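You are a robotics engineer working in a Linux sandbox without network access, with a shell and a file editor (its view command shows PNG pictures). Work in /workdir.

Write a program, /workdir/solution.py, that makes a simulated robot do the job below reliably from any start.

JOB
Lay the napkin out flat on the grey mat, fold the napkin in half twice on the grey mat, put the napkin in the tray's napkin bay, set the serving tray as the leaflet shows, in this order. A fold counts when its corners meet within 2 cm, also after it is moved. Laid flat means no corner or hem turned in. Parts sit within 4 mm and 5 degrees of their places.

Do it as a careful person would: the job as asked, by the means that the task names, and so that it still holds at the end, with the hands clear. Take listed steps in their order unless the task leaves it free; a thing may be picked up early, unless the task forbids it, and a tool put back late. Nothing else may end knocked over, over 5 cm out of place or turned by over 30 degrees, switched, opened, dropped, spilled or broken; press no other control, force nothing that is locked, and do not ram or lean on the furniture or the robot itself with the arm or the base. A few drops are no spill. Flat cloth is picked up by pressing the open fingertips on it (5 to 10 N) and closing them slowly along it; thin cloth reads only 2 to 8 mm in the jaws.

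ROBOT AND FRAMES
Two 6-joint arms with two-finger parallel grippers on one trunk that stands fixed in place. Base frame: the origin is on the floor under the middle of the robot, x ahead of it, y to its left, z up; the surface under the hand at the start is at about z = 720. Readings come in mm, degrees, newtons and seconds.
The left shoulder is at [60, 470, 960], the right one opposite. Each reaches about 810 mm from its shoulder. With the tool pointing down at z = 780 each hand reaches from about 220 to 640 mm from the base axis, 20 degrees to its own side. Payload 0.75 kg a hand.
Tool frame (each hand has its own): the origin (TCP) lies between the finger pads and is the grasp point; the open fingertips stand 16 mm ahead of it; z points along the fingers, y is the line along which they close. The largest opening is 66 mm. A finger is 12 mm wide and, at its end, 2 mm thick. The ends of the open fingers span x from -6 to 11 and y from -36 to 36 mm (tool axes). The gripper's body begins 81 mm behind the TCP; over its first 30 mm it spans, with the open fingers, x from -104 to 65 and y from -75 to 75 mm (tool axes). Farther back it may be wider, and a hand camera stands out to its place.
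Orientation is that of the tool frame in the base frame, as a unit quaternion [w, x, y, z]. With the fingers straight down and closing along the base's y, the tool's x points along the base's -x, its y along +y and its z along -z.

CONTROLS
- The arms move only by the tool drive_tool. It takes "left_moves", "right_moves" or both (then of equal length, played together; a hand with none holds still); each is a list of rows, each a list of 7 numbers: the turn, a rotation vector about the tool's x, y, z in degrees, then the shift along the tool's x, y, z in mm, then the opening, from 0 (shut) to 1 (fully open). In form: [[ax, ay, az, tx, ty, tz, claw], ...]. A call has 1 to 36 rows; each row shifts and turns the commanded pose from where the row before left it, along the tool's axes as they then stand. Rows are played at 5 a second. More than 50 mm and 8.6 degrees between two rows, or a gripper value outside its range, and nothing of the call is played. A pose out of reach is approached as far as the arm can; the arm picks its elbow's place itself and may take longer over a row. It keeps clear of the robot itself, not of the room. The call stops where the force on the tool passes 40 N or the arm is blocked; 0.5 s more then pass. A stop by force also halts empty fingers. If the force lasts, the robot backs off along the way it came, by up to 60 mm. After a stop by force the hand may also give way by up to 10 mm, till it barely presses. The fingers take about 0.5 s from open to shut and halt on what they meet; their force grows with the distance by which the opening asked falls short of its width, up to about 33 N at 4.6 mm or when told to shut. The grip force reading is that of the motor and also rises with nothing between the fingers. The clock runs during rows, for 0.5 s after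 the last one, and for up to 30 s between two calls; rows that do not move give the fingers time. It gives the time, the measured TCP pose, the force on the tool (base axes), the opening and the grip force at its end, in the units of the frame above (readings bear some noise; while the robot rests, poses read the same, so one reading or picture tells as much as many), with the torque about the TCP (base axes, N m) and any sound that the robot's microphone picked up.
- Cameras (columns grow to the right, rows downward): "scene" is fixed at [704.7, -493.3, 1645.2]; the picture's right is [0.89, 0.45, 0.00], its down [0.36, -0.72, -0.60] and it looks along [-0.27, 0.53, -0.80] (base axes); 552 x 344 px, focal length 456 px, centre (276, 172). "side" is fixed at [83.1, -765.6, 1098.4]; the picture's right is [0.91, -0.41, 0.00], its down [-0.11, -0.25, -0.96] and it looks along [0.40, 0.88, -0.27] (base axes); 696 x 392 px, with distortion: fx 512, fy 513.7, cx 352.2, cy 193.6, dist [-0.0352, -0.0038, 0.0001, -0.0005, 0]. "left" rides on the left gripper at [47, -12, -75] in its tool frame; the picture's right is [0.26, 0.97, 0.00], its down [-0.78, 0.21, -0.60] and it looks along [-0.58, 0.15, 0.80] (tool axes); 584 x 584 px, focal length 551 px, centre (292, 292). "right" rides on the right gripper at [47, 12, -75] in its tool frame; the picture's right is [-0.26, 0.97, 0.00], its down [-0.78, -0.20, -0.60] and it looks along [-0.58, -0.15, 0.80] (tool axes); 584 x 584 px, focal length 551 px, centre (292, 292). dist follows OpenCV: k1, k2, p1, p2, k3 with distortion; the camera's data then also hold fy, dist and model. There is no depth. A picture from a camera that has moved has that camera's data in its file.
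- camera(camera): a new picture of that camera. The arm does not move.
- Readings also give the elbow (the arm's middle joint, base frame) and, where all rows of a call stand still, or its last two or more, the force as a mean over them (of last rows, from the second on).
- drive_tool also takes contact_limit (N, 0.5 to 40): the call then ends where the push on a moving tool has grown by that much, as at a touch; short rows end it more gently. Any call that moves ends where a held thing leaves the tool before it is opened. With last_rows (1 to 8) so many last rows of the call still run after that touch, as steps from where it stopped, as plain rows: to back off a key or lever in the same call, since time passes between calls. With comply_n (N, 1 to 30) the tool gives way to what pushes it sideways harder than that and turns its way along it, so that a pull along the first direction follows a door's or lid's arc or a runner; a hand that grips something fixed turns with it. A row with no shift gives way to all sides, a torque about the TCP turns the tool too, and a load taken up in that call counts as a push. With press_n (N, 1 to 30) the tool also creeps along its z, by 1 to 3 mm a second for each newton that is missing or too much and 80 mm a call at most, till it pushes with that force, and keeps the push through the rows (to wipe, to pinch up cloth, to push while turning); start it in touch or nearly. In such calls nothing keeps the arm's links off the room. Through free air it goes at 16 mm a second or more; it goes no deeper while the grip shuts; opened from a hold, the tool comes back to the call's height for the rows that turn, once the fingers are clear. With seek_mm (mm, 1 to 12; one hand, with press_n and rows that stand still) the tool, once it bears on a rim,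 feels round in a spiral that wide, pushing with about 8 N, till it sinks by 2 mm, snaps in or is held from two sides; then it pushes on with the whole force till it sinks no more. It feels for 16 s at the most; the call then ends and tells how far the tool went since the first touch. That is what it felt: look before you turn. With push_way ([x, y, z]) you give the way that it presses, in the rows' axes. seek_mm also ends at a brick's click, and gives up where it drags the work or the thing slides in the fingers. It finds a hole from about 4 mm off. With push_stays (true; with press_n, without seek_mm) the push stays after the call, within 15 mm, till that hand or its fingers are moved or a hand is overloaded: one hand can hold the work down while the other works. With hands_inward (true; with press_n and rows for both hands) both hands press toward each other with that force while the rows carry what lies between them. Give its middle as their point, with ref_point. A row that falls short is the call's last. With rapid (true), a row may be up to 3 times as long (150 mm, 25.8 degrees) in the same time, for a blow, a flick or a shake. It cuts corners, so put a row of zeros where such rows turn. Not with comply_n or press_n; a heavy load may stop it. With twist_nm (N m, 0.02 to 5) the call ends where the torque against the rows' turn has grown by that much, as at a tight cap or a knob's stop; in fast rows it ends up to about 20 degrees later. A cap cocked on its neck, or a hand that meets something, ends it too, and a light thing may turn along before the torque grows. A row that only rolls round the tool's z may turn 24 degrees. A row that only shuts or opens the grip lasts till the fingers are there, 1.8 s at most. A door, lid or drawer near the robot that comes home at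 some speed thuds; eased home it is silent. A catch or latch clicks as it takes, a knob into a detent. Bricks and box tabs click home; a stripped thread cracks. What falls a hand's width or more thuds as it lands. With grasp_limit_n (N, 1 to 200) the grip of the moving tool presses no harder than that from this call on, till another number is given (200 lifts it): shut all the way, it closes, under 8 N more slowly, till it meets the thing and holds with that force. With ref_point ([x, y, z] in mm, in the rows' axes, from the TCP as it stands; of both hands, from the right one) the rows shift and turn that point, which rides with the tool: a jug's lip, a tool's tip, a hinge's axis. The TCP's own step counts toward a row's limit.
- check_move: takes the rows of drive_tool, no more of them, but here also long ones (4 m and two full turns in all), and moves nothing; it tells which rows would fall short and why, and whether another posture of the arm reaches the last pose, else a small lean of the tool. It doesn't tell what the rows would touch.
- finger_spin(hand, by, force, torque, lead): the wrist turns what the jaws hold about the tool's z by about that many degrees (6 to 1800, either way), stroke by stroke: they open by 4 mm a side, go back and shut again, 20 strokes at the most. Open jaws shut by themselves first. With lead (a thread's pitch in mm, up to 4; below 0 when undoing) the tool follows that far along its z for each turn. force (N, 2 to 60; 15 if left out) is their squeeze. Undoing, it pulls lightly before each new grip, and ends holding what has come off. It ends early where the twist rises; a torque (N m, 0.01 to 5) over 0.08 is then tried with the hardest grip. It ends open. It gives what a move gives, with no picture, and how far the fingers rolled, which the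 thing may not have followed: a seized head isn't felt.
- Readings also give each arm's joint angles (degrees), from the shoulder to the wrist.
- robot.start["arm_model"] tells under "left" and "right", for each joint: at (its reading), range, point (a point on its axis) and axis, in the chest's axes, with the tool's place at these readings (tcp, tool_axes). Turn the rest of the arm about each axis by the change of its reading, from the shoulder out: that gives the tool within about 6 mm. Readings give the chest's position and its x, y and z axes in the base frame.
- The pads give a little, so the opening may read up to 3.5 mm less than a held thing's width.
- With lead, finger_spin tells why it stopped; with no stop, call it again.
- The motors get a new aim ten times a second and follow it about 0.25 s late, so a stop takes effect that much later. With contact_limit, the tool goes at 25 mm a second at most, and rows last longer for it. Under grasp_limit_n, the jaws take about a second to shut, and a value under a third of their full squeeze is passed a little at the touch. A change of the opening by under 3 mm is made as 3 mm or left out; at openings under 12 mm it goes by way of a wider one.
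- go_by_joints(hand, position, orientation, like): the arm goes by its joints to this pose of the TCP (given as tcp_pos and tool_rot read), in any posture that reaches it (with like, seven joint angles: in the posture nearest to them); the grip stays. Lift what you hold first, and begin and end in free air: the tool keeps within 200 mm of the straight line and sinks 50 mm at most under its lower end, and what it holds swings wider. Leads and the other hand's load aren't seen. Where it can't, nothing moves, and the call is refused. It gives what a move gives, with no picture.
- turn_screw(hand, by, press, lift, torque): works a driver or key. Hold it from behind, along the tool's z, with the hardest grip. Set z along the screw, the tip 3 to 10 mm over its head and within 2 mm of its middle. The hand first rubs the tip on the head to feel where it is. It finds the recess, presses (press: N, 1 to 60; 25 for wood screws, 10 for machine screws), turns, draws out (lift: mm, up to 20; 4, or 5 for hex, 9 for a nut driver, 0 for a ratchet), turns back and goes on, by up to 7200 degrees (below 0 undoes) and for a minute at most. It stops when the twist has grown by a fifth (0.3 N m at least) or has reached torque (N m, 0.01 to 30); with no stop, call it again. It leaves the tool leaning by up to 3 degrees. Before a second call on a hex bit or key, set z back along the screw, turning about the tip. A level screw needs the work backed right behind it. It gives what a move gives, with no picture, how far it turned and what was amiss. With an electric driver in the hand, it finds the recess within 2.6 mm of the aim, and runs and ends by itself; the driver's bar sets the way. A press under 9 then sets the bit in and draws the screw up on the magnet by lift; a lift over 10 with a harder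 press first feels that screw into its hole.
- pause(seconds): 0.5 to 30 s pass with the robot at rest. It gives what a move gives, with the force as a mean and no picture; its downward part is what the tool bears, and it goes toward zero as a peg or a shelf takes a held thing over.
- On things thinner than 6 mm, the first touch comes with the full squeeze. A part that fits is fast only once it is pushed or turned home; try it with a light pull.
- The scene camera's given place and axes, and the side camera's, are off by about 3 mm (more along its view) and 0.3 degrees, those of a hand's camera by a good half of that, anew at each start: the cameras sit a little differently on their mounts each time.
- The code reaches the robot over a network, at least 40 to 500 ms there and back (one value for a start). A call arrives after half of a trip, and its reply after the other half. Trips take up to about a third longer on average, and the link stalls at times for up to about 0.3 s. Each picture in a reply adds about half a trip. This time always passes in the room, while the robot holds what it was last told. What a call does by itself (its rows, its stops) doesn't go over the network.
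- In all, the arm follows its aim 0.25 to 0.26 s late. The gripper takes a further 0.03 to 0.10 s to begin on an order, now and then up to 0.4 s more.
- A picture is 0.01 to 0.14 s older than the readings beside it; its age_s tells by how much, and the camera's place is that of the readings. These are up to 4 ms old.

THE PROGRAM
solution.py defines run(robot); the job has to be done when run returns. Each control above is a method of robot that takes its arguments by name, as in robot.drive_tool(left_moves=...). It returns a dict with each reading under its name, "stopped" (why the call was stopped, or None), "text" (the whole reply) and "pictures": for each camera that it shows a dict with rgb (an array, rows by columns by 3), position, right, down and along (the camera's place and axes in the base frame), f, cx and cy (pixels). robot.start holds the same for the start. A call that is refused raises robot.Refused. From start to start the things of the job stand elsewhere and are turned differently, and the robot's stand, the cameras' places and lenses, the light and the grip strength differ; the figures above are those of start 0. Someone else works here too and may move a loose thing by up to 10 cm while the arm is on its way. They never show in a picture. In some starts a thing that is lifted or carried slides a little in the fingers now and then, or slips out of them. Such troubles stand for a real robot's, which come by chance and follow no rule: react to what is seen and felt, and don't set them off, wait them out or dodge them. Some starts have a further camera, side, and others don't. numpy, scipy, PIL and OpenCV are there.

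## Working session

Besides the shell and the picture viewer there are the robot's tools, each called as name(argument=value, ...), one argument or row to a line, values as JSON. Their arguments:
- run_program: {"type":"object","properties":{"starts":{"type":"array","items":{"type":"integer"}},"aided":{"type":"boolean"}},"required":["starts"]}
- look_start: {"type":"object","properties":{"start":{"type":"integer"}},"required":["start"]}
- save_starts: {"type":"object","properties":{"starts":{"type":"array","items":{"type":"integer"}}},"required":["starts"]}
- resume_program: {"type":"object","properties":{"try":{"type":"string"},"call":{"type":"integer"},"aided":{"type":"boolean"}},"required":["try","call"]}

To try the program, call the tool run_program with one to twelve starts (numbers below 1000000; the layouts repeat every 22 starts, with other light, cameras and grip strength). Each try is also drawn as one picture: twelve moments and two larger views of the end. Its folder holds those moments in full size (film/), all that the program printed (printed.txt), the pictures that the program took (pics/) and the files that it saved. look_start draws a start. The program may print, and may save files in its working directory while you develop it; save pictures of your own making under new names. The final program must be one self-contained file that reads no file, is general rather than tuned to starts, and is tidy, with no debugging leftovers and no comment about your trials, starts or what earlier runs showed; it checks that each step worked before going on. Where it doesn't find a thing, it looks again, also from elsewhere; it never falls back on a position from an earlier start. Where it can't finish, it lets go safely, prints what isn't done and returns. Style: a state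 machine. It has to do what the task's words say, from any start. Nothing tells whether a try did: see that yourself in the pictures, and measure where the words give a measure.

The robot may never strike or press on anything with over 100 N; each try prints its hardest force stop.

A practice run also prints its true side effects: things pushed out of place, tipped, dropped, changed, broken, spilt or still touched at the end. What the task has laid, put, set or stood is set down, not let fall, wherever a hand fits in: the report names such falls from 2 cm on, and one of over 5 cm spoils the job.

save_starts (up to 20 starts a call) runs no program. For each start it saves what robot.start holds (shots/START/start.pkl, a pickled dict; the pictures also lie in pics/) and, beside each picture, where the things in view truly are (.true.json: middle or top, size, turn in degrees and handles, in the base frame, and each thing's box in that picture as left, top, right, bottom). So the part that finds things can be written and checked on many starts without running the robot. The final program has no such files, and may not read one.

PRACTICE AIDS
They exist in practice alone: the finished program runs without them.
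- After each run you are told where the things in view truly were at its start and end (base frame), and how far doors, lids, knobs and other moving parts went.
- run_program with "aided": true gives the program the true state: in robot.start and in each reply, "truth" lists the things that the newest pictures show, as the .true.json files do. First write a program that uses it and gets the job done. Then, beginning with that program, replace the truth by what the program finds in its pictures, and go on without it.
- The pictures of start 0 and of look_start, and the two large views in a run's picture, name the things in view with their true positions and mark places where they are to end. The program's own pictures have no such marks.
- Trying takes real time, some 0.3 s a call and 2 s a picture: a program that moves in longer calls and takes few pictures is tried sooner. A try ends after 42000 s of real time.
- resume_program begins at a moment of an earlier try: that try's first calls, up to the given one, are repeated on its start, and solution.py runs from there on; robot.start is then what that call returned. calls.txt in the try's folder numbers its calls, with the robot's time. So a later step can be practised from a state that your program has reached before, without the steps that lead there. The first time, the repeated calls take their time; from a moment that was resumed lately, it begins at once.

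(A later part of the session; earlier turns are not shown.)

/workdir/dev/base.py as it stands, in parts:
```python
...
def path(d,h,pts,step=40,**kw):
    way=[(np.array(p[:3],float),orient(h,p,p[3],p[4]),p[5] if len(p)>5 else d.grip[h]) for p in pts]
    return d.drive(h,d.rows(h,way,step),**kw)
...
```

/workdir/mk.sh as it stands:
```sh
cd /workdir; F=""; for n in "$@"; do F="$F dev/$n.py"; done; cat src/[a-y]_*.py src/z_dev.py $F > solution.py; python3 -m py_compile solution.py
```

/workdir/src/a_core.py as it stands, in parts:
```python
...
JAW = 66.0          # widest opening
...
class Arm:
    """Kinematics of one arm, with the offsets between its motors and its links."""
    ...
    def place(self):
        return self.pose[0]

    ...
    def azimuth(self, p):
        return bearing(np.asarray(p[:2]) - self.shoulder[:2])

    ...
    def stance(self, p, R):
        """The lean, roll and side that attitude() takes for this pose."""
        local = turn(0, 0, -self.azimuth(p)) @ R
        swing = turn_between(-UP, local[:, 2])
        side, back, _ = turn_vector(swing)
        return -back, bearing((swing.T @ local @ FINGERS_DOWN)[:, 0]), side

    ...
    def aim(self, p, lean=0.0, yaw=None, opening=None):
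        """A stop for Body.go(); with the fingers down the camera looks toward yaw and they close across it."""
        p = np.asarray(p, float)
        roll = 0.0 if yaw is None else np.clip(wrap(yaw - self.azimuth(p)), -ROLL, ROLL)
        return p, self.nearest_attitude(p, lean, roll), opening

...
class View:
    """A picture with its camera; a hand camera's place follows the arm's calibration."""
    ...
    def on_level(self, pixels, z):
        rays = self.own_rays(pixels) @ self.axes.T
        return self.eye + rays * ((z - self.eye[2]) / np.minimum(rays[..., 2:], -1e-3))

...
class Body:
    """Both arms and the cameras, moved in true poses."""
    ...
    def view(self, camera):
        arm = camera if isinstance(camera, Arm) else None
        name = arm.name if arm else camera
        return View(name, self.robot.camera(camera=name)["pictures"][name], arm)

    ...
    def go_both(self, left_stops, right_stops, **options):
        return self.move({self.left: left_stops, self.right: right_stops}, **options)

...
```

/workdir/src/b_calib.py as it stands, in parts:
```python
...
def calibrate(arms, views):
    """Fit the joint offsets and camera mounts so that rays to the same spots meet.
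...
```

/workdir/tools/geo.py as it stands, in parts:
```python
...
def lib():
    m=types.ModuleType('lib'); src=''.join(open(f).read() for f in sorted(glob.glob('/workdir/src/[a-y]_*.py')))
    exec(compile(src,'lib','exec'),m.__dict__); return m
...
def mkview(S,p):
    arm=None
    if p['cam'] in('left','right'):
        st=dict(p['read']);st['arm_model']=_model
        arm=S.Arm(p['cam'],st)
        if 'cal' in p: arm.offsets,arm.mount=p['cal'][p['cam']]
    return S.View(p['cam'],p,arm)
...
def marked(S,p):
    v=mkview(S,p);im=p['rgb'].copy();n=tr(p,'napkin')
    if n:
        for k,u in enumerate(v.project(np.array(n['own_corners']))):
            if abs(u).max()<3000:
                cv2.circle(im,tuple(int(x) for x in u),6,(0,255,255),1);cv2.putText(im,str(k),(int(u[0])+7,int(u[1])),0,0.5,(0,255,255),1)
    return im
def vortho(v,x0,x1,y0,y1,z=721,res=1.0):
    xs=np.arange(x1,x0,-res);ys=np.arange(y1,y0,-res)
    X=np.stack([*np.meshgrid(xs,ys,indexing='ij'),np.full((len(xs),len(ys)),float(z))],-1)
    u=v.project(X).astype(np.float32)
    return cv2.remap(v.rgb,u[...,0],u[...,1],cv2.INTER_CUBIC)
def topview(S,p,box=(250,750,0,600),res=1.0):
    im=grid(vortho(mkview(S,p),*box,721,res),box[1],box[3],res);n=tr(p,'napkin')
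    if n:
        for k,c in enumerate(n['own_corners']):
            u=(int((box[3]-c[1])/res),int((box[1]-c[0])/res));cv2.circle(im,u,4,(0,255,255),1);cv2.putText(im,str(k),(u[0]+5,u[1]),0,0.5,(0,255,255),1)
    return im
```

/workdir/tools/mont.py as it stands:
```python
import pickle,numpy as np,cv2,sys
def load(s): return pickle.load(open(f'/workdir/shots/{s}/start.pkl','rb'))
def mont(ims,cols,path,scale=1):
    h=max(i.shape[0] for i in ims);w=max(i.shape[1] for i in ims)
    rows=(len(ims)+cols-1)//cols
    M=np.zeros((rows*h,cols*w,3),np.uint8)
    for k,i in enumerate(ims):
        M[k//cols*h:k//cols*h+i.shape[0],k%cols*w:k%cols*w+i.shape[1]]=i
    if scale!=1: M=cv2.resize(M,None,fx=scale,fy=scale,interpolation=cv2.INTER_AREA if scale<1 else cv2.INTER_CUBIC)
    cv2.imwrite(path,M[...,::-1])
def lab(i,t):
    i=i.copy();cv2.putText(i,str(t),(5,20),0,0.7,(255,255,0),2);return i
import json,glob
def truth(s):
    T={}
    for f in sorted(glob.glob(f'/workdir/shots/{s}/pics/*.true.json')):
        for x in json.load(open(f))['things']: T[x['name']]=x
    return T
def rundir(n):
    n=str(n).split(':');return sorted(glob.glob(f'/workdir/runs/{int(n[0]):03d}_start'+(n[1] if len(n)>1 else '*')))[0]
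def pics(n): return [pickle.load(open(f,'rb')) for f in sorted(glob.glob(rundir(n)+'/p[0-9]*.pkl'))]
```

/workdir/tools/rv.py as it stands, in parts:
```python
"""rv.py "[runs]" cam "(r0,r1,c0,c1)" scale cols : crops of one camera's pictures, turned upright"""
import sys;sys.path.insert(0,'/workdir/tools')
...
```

```bash
cd /workdir && python3 - <<'E'
import sys;sys.path.insert(0,'tools')
from geo import *
S=lib();ims=[]
def top(r,tag,box,N=430):
    p=[p for p in pics(r) if p['tag']==tag][-1]; return cv2.resize(topview(S,p,box,(box[1]-box[0])/N),(N,N))
def raw(r,tag,N=430):
    p=[p for p in pics(r) if p['tag']==tag][-1]; im=marked(S,p)
    return cv2.resize(im if p['cam']!='scene' else im[:,120:464],(N,N))
ims=[top('029','double',(200,760,130,690)),raw('029','double'),top('036','flat',(200,760,50,610)),top('036','slid',(200,760,280,840)),top('059','tent',(200,760,130,690)),raw('059','s'),raw('063','hang'),raw('063','laid'),top('063','strip',(200,760,280,840))]
mont(ims,3,'view/m.png')
E
cut -c1-220 runs/029_start10/printed.txt runs/059_start10/printed.txt runs/063_start10/printed.txt runs/036_start10/printed.txt
```

```text
[array([ 437.4,  691.2, 1035. ]), array([507.6, 666. , 985. ]), array([652.1, 597.9, 860. ]), array([705.5, 523.8, 765. ])] [array([ 296.5,  257.6, 1035. ]), array([340.5, 241.8, 985. ]), array([431. , 199.1, 900. ]), ar
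[2] t=67.3 real=14 hang NAP [[359, 551, 800], [302, 268, 1029], [391, 451, 739], [432, 731, 969]] open 0.21 top 1041.0 {}
[3] t=71.9 real=32 laid NAP [[473, 482, 721], [484, 183, 896], [396, 440, 726], [698, 563, 741]] open 0.43 top 907.0 {}
[3] t=71.9 real=32  left [707.6 525.7 764.3] lean 14.5 side 0.1 yaw -122.9 w 1.4 F [-2.3  0.6  1.4]
[3] t=71.9 real=32  right [478.7 174.4 899.1] lean 70.0 side -0.2 yaw 56.9 w 1.1 F [-4.6 -9.3  2.6]
[7] t=80.8 real=63 double NAP [[472, 479, 721], [485, 183, 895], [394, 440, 726], [744, 551, 721]] open 0.48 top 907.0 {}
VARIANT 0
press [([1.4, 0.6, 6.3], [3.3, -1.2], 0.54), ([-1.8, 1.6, 8.1], [2.2, 2.2], 0.65), ([-5.4, 0.4, 8.4], [-0.5, -1.2], -0.03)]
  w 2.2 off [ 2.9 -1.6  3.7]
sides [170.1 162.2]
H [482.  148.3 846. ]
[21] t=171.1 real=83 taken right [477.8 145.5 818.4] lean 69.6 side 16.2 yaw 68.9 w 2.0 F [-3.1 -5.3  4.1]
[25] t=177.2 real=101 tent NAP [[533, 203, 741], [390, 201, 741], [287, 449, 721], [655, 468, 721]] open 0.68 top 854.0 {}
hem 368.4901626909462 sides [111.  126.7]
VARIANT 0
press [([-3.0, -0.3, 5.6], [-1.7, -0.2], -0.33)]
  w 1.7 off [-1.  -0.4  1. ]
sides [168.9 177.3]
[10] t=193.7 real=54 hang NAP [[508, 126, 760], [491, 144, 758], [518, 489, 768], [535, 484, 761]] open 0.09 top 941.0 {}
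[ 1.1 23.6 78.  -0.4 79.1 92.7] [  46.1   65.6   36.6 -110.6  -29.6  101.6]
[12] t=197.3 real=67 laid NAP [[425, 162, 734], [413, 184, 727], [495, 522, 721], [513, 508, 721]] open 0.38 top 849.0 {}
[12] t=197.3 real=67  left [341.3 532.4 751.5] lean 0.1 side -0.0 yaw 90.2 w 1.7 F [ 1.5 -0.7  3.3]
[12] t=197.3 real=67  right [340.9 210.5 811.9] lean 69.0 side 22.4 yaw 86.0 w 2.0 F [1.8 1.4 2.3]
[-12.3  19.6 134.9  -0.3  25.1  79.3] [ 62.5  67.   53.1 -67.7 -24.8  55.9]
[15] t=202.1 real=84 dropped NAP [[428, 164, 730], [415, 184, 726], [494, 523, 721], [513, 509, 721]] open 0.47 top 752.0 {}
[20] t=212.6 real=108 strip NAP [[378, 341, 762], [373, 337, 739], [542, 652, 721], [557, 636, 721]] open 0.48 top 762.0 {}
[1] t=0 real=1  NAP [[704, 49, 786], [627, 62, 1129], [726, 391, 1094], [771, 389, 786]] open 0.11 top 1142.0 {}
[2] t=104.0 real=18  left [377.2 486.7 762.4] lean 1.3 side -0.4 yaw -107.5 w 1.7 F [ 1.1 -0.3  3.2]
[2] t=104.0 real=18  right [274.7 164.2 787.4] lean 35.2 side -0.7 yaw 121.6 w 1.1 F [ -3.4 -11.2   1.7]
[3] t=104.0 real=19 laid NAP [[602, 62, 721], [276, 170, 777], [372, 499, 735], [698, 425, 721]] open 0.86 top 779.0 {}
[8] t=115.8 real=32 flat NAP [[603, 62, 721], [269, 160, 749], [350, 495, 721], [697, 425, 721]] open 0.94 top 749.0 {}
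[11] t=122.3 real=38 pressed left [550.8 416.9 737.3] lean 0.3 side -0.2 yaw -100.1 w 59.9 F [-6.7  1.   3.7]
[12] t=126.8 real=51 slid left [496.8 727.2 737.4] lean 0.6 side -0.9 yaw -89.9 w 59.6 F [-7.2 -5.7  7.7]
[15] t=131.4 real=56 slid NAP [[656, 397, 721], [292, 388, 739], [265, 745, 721], [637, 771, 721]] open 0.98 top 739.0 {}
```

View /workdir/view/m.png

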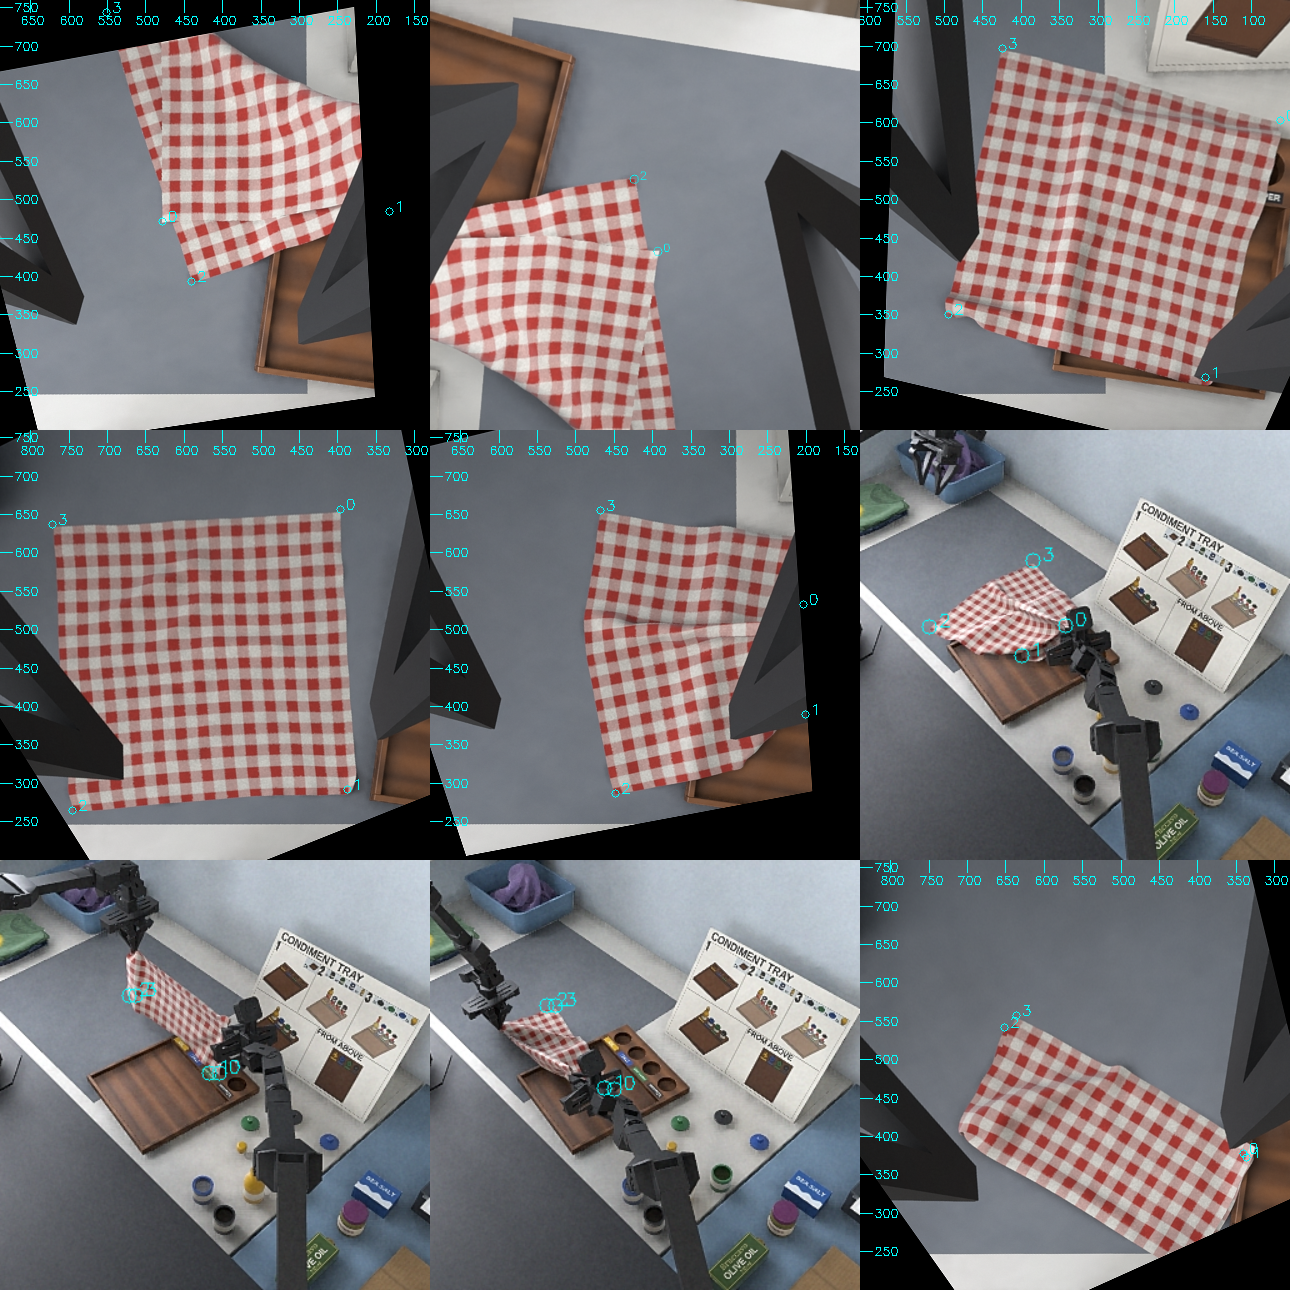

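```bash
cd /workdir && for r in 058 062 064; do grep -e NAP -e sides -e VARI runs/${r}_start10/printed.txt | cut -c1-170; done; cat runs/036_start10/calls.txt | awk '{print $1,$2,$3,$4,$5}' | head -80 | tr '\n' ';' | cut -c1-2500; cat runs/036_start10/printed.txt | tail -1; ls runs | tail -3
```

```text
[11] t=154.8 real=68 lifted NAP [[416, 138, 766], [411, 188, 728], [295, 479, 721], [597, 439, 721]] open 0.5 top 922.0 {}
[19] t=166.6 real=110 tent NAP [[395, 138, 763], [412, 183, 732], [294, 477, 721], [597, 431, 721]] open 0.49 top 922.0 {}
[28] t=182.4 real=171 hang NAP [[501, 99, 776], [494, 150, 759], [506, 516, 792], [532, 453, 726]] open 0.1 top 943.0 {}
[31] t=188.4 real=200 laid NAP [[397, 158, 727], [426, 202, 727], [466, 565, 721], [521, 504, 721]] open 0.43 top 828.0 {}
[34] t=193.2 real=221 dropped NAP [[372, 179, 727], [403, 218, 727], [464, 579, 721], [522, 515, 721]] open 0.51 top 748.0 {}
[40] t=204.8 real=254 strip NAP [[349, 325, 753], [380, 352, 721], [460, 718, 721], [513, 651, 721]] open 0.53 top 753.0 {}
sides [169.3 176.9]
[11] t=199.6 real=71 hang NAP [[522, 122, 771], [508, 138, 768], [520, 481, 776], [534, 483, 767]] open 0.1 top 950.0 {}
[13] t=203.4 real=84 laid NAP [[490, 122, 727], [477, 141, 726], [478, 487, 721], [496, 489, 721]] open 0.25 top 842.0 {}
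[16] t=208.2 real=92 dropped NAP [[488, 122, 728], [477, 141, 726], [478, 487, 721], [496, 489, 721]] open 0.26 top 783.0 {}
[21] t=219.2 real=98 strip NAP [[488, 122, 728], [477, 141, 726], [478, 487, 721], [496, 489, 721]] open 0.26 top 783.0 {}
VARIANT 1
sides [169.3 178. ]
[10] t=197.4 real=73 hang NAP [[508, 125, 763], [491, 144, 760], [516, 492, 771], [541, 479, 762]] open 0.09 top 942.0 {}
[12] t=201.4 real=90 laid NAP [[432, 169, 730], [429, 189, 727], [463, 528, 721], [513, 524, 721]] open 0.42 top 828.0 {}
[15] t=206.9 real=112 dropped NAP [[438, 170, 730], [430, 190, 727], [462, 528, 721], [512, 525, 721]] open 0.47 top 748.0 {}
[20] t=218.0 real=142 strip NAP [[377, 342, 761], [375, 336, 739], [503, 658, 721], [552, 644, 721]] open 0.47 top 761.0 {}
1 0.1 s camera ;2 3.2 s drive_tool ;3 5.0 s drive_tool ;4 11.6 s drive_tool ;5 15.8 s drive_tool ;6 18.5 s drive_tool ;7 18.6 s camera ;8 21.0 s drive_tool ;9 21.1 s camera ;10 23.4 s drive_tool ;11 23.5 s camera ;12 29.5 s drive_tool ;13 31.1 s drive_tool ;14 31.9 s drive_tool ;15 32.1 s camera ;16 33.5 s drive_tool ;17 37.0 s drive_tool ;18 38.6 s drive_tool ;19 40.4 s drive_tool ;20 42.0 s pause ;21 46.2 s drive_tool ;22 46.3 s camera ;23 48.2 s drive_tool ;24 48.3 s camera ;25 50.4 s drive_tool ;26 50.5 s camera ;27 53.1 s drive_tool ;28 53.2 s camera ;29 54.9 s drive_tool ;30 55.7 s drive_tool ;31 55.9 s camera ;32 57.4 s drive_tool ;33 61.9 s drive_tool ;34 63.0 s pause ;35 63.1 s camera ;36 66.2 s drive_tool ;37 67.3 s pause ;38 71.9 s drive_tool ;39 73.4 s drive_tool ;40 77.8 s drive_tool ;41 80.8 s drive_tool ;42 80.9 s camera ;43 81.1 s camera ;44 81.2 s camera ;45 84.8 s drive_tool ;46 85.8 s drive_tool ;47 86.7 s drive_tool ;48 88.1 s drive_tool ;49 90.7 s drive_tool ;50 90.8 s camera ;51 92.7 s drive_tool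 ;52 92.8 s camera ;53 96.9 s drive_tool ;54 99.0 s pause ;55 99.1 s camera ;56 99.2 s camera ;57 104.0 s drive_tool ;58 104.1 s camera ;59 106.0 s drive_tool ;60 110.0 s drive_tool ;61 113.3 s drive_tool ;62 115.8 s drive_tool ;63 115.8 s camera ;64 119.3 s drive_tool ;65 120.9 s drive_tool ;66 122.3 s drive_tool ;67 126.8 s drive_tool ;68 127.8 s drive_tool ;69 131.4 s drive_tool ;70 131.5 s camera ;71 131.7 s camera ;
[15] t=131.4 real=56 slid NAP [[656, 397, 721], [292, 388, 739], [265, 745, 721], [637, 771, 721]] open 0.98 top 739.0 {}
098_start10
099_start10
100_start10
```

```bash
cd /workdir && cat tools/mont.py; python3 - <<'E'
import sys;sys.path.insert(0,'tools')
from geo import *
S=lib();ims=[]
for s in (1,3,5,8,12,16,18,24,29,31,35,39):
    st=load(s); v=S.View('scene',st['pictures']['scene']); im=vortho(v,130,930,-560,920,720,3.5); cv2.putText(im,str(s),(3,14),0,0.5,(255,255,0),1); ims.append(im)
mont(ims,3,'view/m.png')
E
```

```text
import pickle,numpy as np,cv2,sys
def load(s): return pickle.load(open(f'/workdir/shots/{s}/start.pkl','rb'))
def mont(ims,cols,path,scale=1):
    h=max(i.shape[0] for i in ims);w=max(i.shape[1] for i in ims)
    rows=(len(ims)+cols-1)//cols
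    M=np.zeros((rows*h,cols*w,3),np.uint8)
    for k,i in enumerate(ims):
        M[k//cols*h:k//cols*h+i.shape[0],k%cols*w:k%cols*w+i.shape[1]]=i
    if scale!=1: M=cv2.resize(M,None,fx=scale,fy=scale,interpolation=cv2.INTER_AREA if scale<1 else cv2.INTER_CUBIC)
    cv2.imwrite(path,M[...,::-1])
def lab(i,t):
    i=i.copy();cv2.putText(i,str(t),(5,20),0,0.7,(255,255,0),2);return i
import json,glob
def truth(s):
    T={}
    for f in sorted(glob.glob(f'/workdir/shots/{s}/pics/*.true.json')):
        for x in json.load(open(f))['things']: T[x['name']]=x
    return T
def rundir(n):
    n=str(n).split(':');return sorted(glob.glob(f'/workdir/runs/{int(n[0]):03d}_start'+(n[1] if len(n)>1 else '*')))[0]
def pics(n): return [pickle.load(open(f,'rb')) for f in sorted(glob.glob(rundir(n)+'/p[0-9]*.pkl'))]
```

View /workdir/view/m.png

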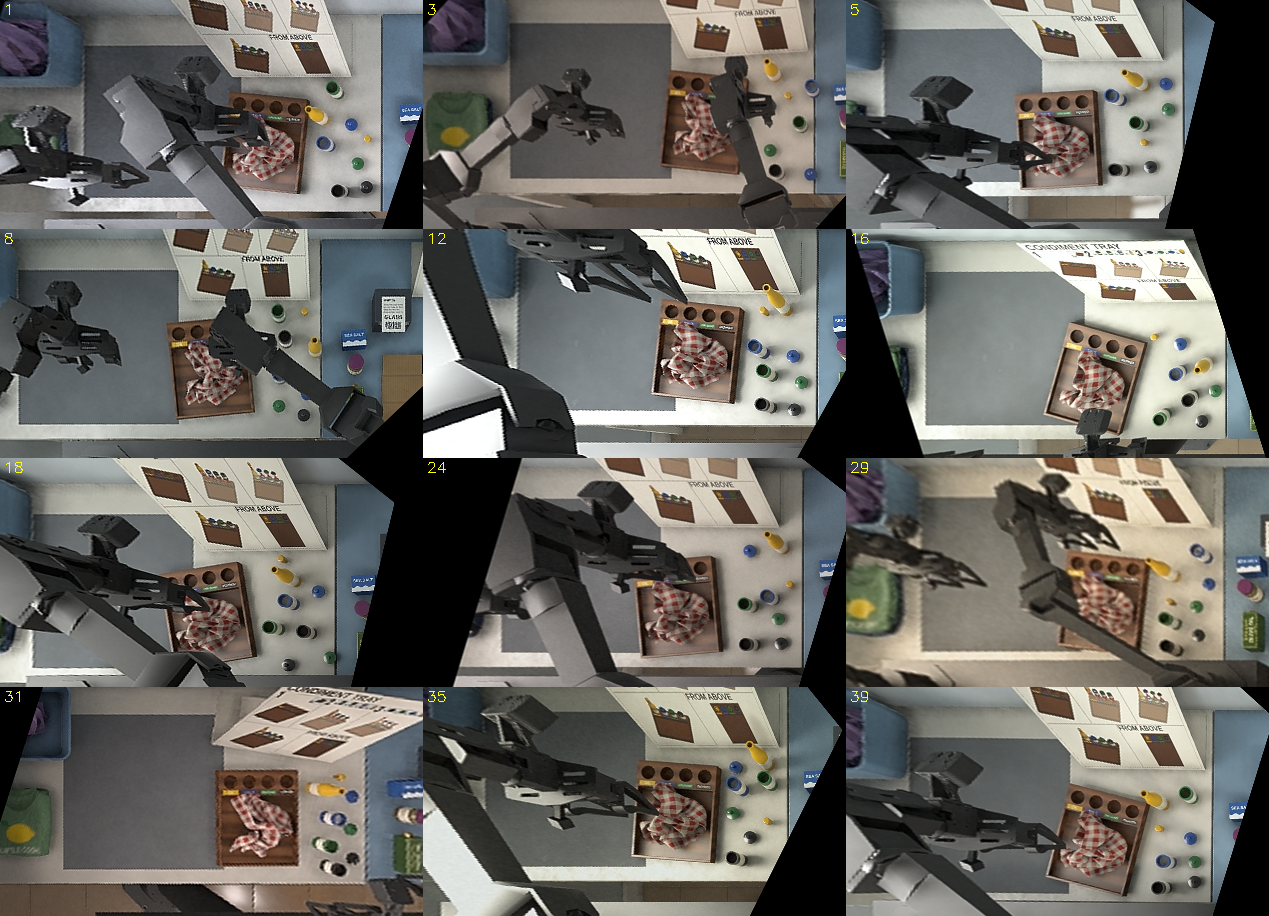

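```bash
cd /workdir && for d in runs/0[01]*; do echo -n "$(basename $d):$(ls $d/p[0-9]*.pkl 2>/dev/null | wc -l) "; done; echo; grep -l "calibrate(b.arms" runs/*/solution.py | head -20 | tr '\n' ' '; sed -n '/def attitude/,/^$/p;/def aim/,/^$/p' runs/00[5-7]_start0/solution.py | head -30
```

```text
003_start0:0 004_start0:29 005_start0:12 006_start0:9 007_start0:7 008_start0:10 009_start0:6 010_start0:16 010_start10:16 010_start3:16 011_start0:5 012_start0:5 013_start3:2 014_start3:14 015_start3:6 016_start3:11 017_start3:11 018_start3:9 019_start3:3 
runs/010_start0/solution.py runs/010_start10/solution.py runs/010_start3/solution.py 
```

```bash
cd /workdir && ls cmd | wc -l && mkdir -p old && cp -r src old/src_v1 && cat > src/z_dev.py <<'E'


# ==== development only ====
import pickle, time, os, io, json, traceback
np.set_printoptions(suppress=True, precision=1, linewidth=220)
class _D: n = 0; truth = {}; t0 = time.time(); now = 0; last = None; tag = ''; calls = 0; variant = 0; opt = {}; state = ''
class _Spy:
    def __init__(s, robot):
        s._r = robot; s.start = robot.start; s.Refused = robot.Refused; _D.last = robot.start; _D.t0 = time.time()
        for t in robot.start.get('truth') or []: _D.truth[t['name']] = t
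    def __getattr__(s, name):
        f = getattr(s._r, name)
        def call(**kw):
            _D.calls += 1; r = f(**kw)
            for t in r.get('truth') or []: _D.truth[t['name']] = t
            if 'time' in r: _D.now = r['time']; _D.last = r
            open('text.txt','a').write(f'--- {_D.calls} {name} {[(k,len(v) if isinstance(v,list) else v) for k,v in kw.items()]}\n'+r.get('text','')+'\n')
            for k in r:
                if 'out of reach' in k: log('   SHORT', k[:10], r[k])
            if r.get('stopped'): log('   STOP', name, r['stopped'][:110])
            if name == 'camera':
                p = dict(r['pictures'][kw['camera']])
                p.update(cam=kw['camera'], tag=_D.tag, state=_D.state, truth=r.get('truth'), calls=_D.calls, cal={a.name: (a.offsets, a.mount) for a in _D.body.arms},
                         read={k: v for k, v in _D.last.items() if k not in ('pictures', 'text', 'truth', 'arm_model')})
                pickle.dump(p, open(f'p{_D.n:03d}.pkl', 'wb')); _D.n += 1
            return r
        return call
def log(*a):
    with open('log.txt', 'a') as f: print(f'[{_D.calls}]', *a, file=f)
def dev_body(robot):
    if 'arm_model' not in robot.start: robot.start['arm_model'] = pickle.load(open('/workdir/shots/0/start.pkl', 'rb'))['arm_model']
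    _D.body = Body(_Spy(robot)); return _D.body
def show(arm, tag=''):
    p = arm.place; lean, yaw, side = arm.stance(*arm.pose); yaw += arm.azimuth(p)
    log(tag, arm.name, p, f'lean {lean:.1f} side {side:.1f} yaw {yaw:.1f} w {arm.width}', 'F', arm.force)
def pic(b, cam, tag=''):
    _D.tag = tag; v = b.view(cam); _D.tag = ''; return v
def corners(): return np.array(_D.truth['napkin']['own_corners'], float)
def nap(tag='', look=True):
    if not _D.truth: return
    if look: pic(_D.body, 'scene', tag)
    t = _D.truth.get('napkin')
    if t: log(tag, 'NAP', corners().astype(int).tolist(), 'open', t['lies_open'], 'top', t['top_z'])
def start_no(): return int(os.getcwd().split('start')[-1].split('_')[0])
class _P(pickle.Pickler):
    def persistent_id(s, o):
        if isinstance(o, Arm): return ('arm', o.name)
        if isinstance(o, Body): return ('body',)
        if globals().get(type(o).__name__) is type(o) and type(o).__module__ == Arm.__module__: return ('obj', type(o).__name__, o.__dict__)
class _U(pickle.Unpickler):
    def persistent_load(s, k):
        if k[0] == 'arm': return getattr(_D.body, k[1])
        if k[0] == 'body': return _D.body
        o = object.__new__(globals()[k[1]]); o.__dict__.update(k[2]); return o
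def save_state(job, name):
    arms = [(a.offsets, a.mount, a.command, a.opening, a.lag) for a in _D.body.arms]
    _P(open(f's{_D.calls:04d}_{name}.pkl', 'wb')).dump((name, _D.calls, arms, {k: v for k, v in job.__dict__.items()}, _D.truth))
def load_state(job, path):
    name, _D.calls, arms, d, truth = _U(open(path, 'rb')).load(); job.__dict__.update(d); _D.truth = {**truth, **_D.truth}
    for a, v in zip(_D.body.arms, arms): a.offsets, a.mount, a.command, a.opening, a.lag = v
    return name
def order():
    """options of this run; resumed runs take theirs in turn from the queue"""
    plan = json.load(open('/workdir/plan.json')); opt = dict(plan.get('all', {}))
    if 'arm_model' not in _D.first or plan.get('dry'):
        for n, o in enumerate(plan['queue']):
            if o['start'] != start_no(): continue
            try: os.mkdir(f'/workdir/var/{n}'); opt.update(o); break
            except FileExistsError: pass
    return opt
def O(key, default): return _D.opt.get(key, default)
E
cat > dev/s1.py <<'E'
def run(robot):
    b=dev_body(robot); L,R=b.arms; V=[]
    plan=[(((300,330,1080),-10,-30),((230,-280,1050),-5,10)),
          (((250,170,1060),0,10),((330,-330,1020),-15,60)),
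          (((430,330,980),-15,-95),((260,-170,940),5,-20)),
          (((330,110,940),15,-40),((470,-330,960),0,110)),
          (((330,420,1200),-15,15),((300,-40,1030),5,20)),
          (((480,380,1200),-25,100),((380,-60,930),25,70)),
          (((400,30,960),20,0),((300,-400,1000),0,30)),
          (((480,120,1000),10,-130),((380,-330,900),15,40)),
          ]
    for l,r in plan:
        b.go_both([L.aim(*l,JAW)],[R.aim(*r,JAW)],speed=240)
        V+=[pic(b,a) for a in b.arms]
    t=time.time();print(calibrate(b.arms,V),time.time()-t)
    for a in b.arms: print(a.offsets.round(2).tolist(),a.mount.round(2).tolist())
    pic(b,'scene')
E
sh mk.sh s1 && python3 - <<'E'
import sys;sys.path.insert(0,'/workdir/tools')
from geo import *
S=lib()
for r in ('10:0',):
  for p in pics(r):
    if p['cam']!='scene':
        v=mkview(S,p); a=v.arm; l,ro,sd=a.stance(*a.pose); print(p['cam'],a.place.round(),round(l),round(ro+a.azimuth(a.place)),round(sd),'looks at',v.on_level(np.array([292,292.]),720).round())
st=load(0);L=S.Arm('left',st)
for s in (((330,420,1200),-15,15),((480,380,1200),-25,100)):
    p,R,_=L.aim(*s); e=p+R@S.CAMERA_PLACE; w=R@S.CAMERA_SIGHT; print(L.stance(p,R),e,e+w*(720-e[2])/w[2])
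E
```

```text
146
left [ 302.  329. 1078.] -10 -30 0 looks at [488. 296. 720.]
right [ 231. -278. 1050.] -5 10 0 looks at [ 457. -315.  720.]
left [ 249.  172. 1060.] 0 10 0 looks at [488. 285. 720.]
right [ 328. -330. 1020.] -15 60 1 looks at [ 404. -218.  720.]
left [429. 330. 981.] -15 -95 -1 looks at [399. 164. 720.]
right [ 261. -169.  946.] 6 -20 0 looks at [ 418. -250.  720.]
left [331. 110. 943.] 15 -40 0 looks at [569. -35. 720.]
right [ 466. -329.  960.] 0 110 1 looks at [ 447. -139.  720.]
left [301. 399. 999.] 0 -30 -1 looks at [508. 342. 720.]
right [ 299.  -42. 1031.] 5 20 0 looks at [560.   7. 720.]
right [379. -58. 927.] 24 70 0 looks at [601. 254. 720.]
left [400.  33. 960.] 20 0 0 looks at [670.  19. 720.]
right [ 302. -397.  999.] 0 30 1 looks at [ 510. -336.  720.]
left [ 479.  119. 1001.] 10 -130 0 looks at [ 422. -119.  720.]
right [ 380. -328.  904.] 16 40 1 looks at [ 603. -222.  720.]
(np.float64(-4.0), np.float64(25.450437463789534), np.float64(-7.449395066844435e-18)) [ 292.94  395.28 1277.42] [605.49 600.31 720.  ]
(np.float64(7.000000000000001), np.float64(112.06866865024693), np.float64(3.653921596202172e-17)) [ 490.83  337.75 1277.95] [390.57 686.96 720.  ]
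```

```bash
cd /workdir && sed -i 's/((330,420,1200),-15,15)/((300,420,1150),-15,-5)/' dev/s1.py && sh mk.sh s1 && python3 tools/dry.py 10:0 0 2>&1 | tail -3
```

```text
    raise ValueError("Residuals are not finite in the initial point.")
ValueError: Residuals are not finite in the initial point.
```

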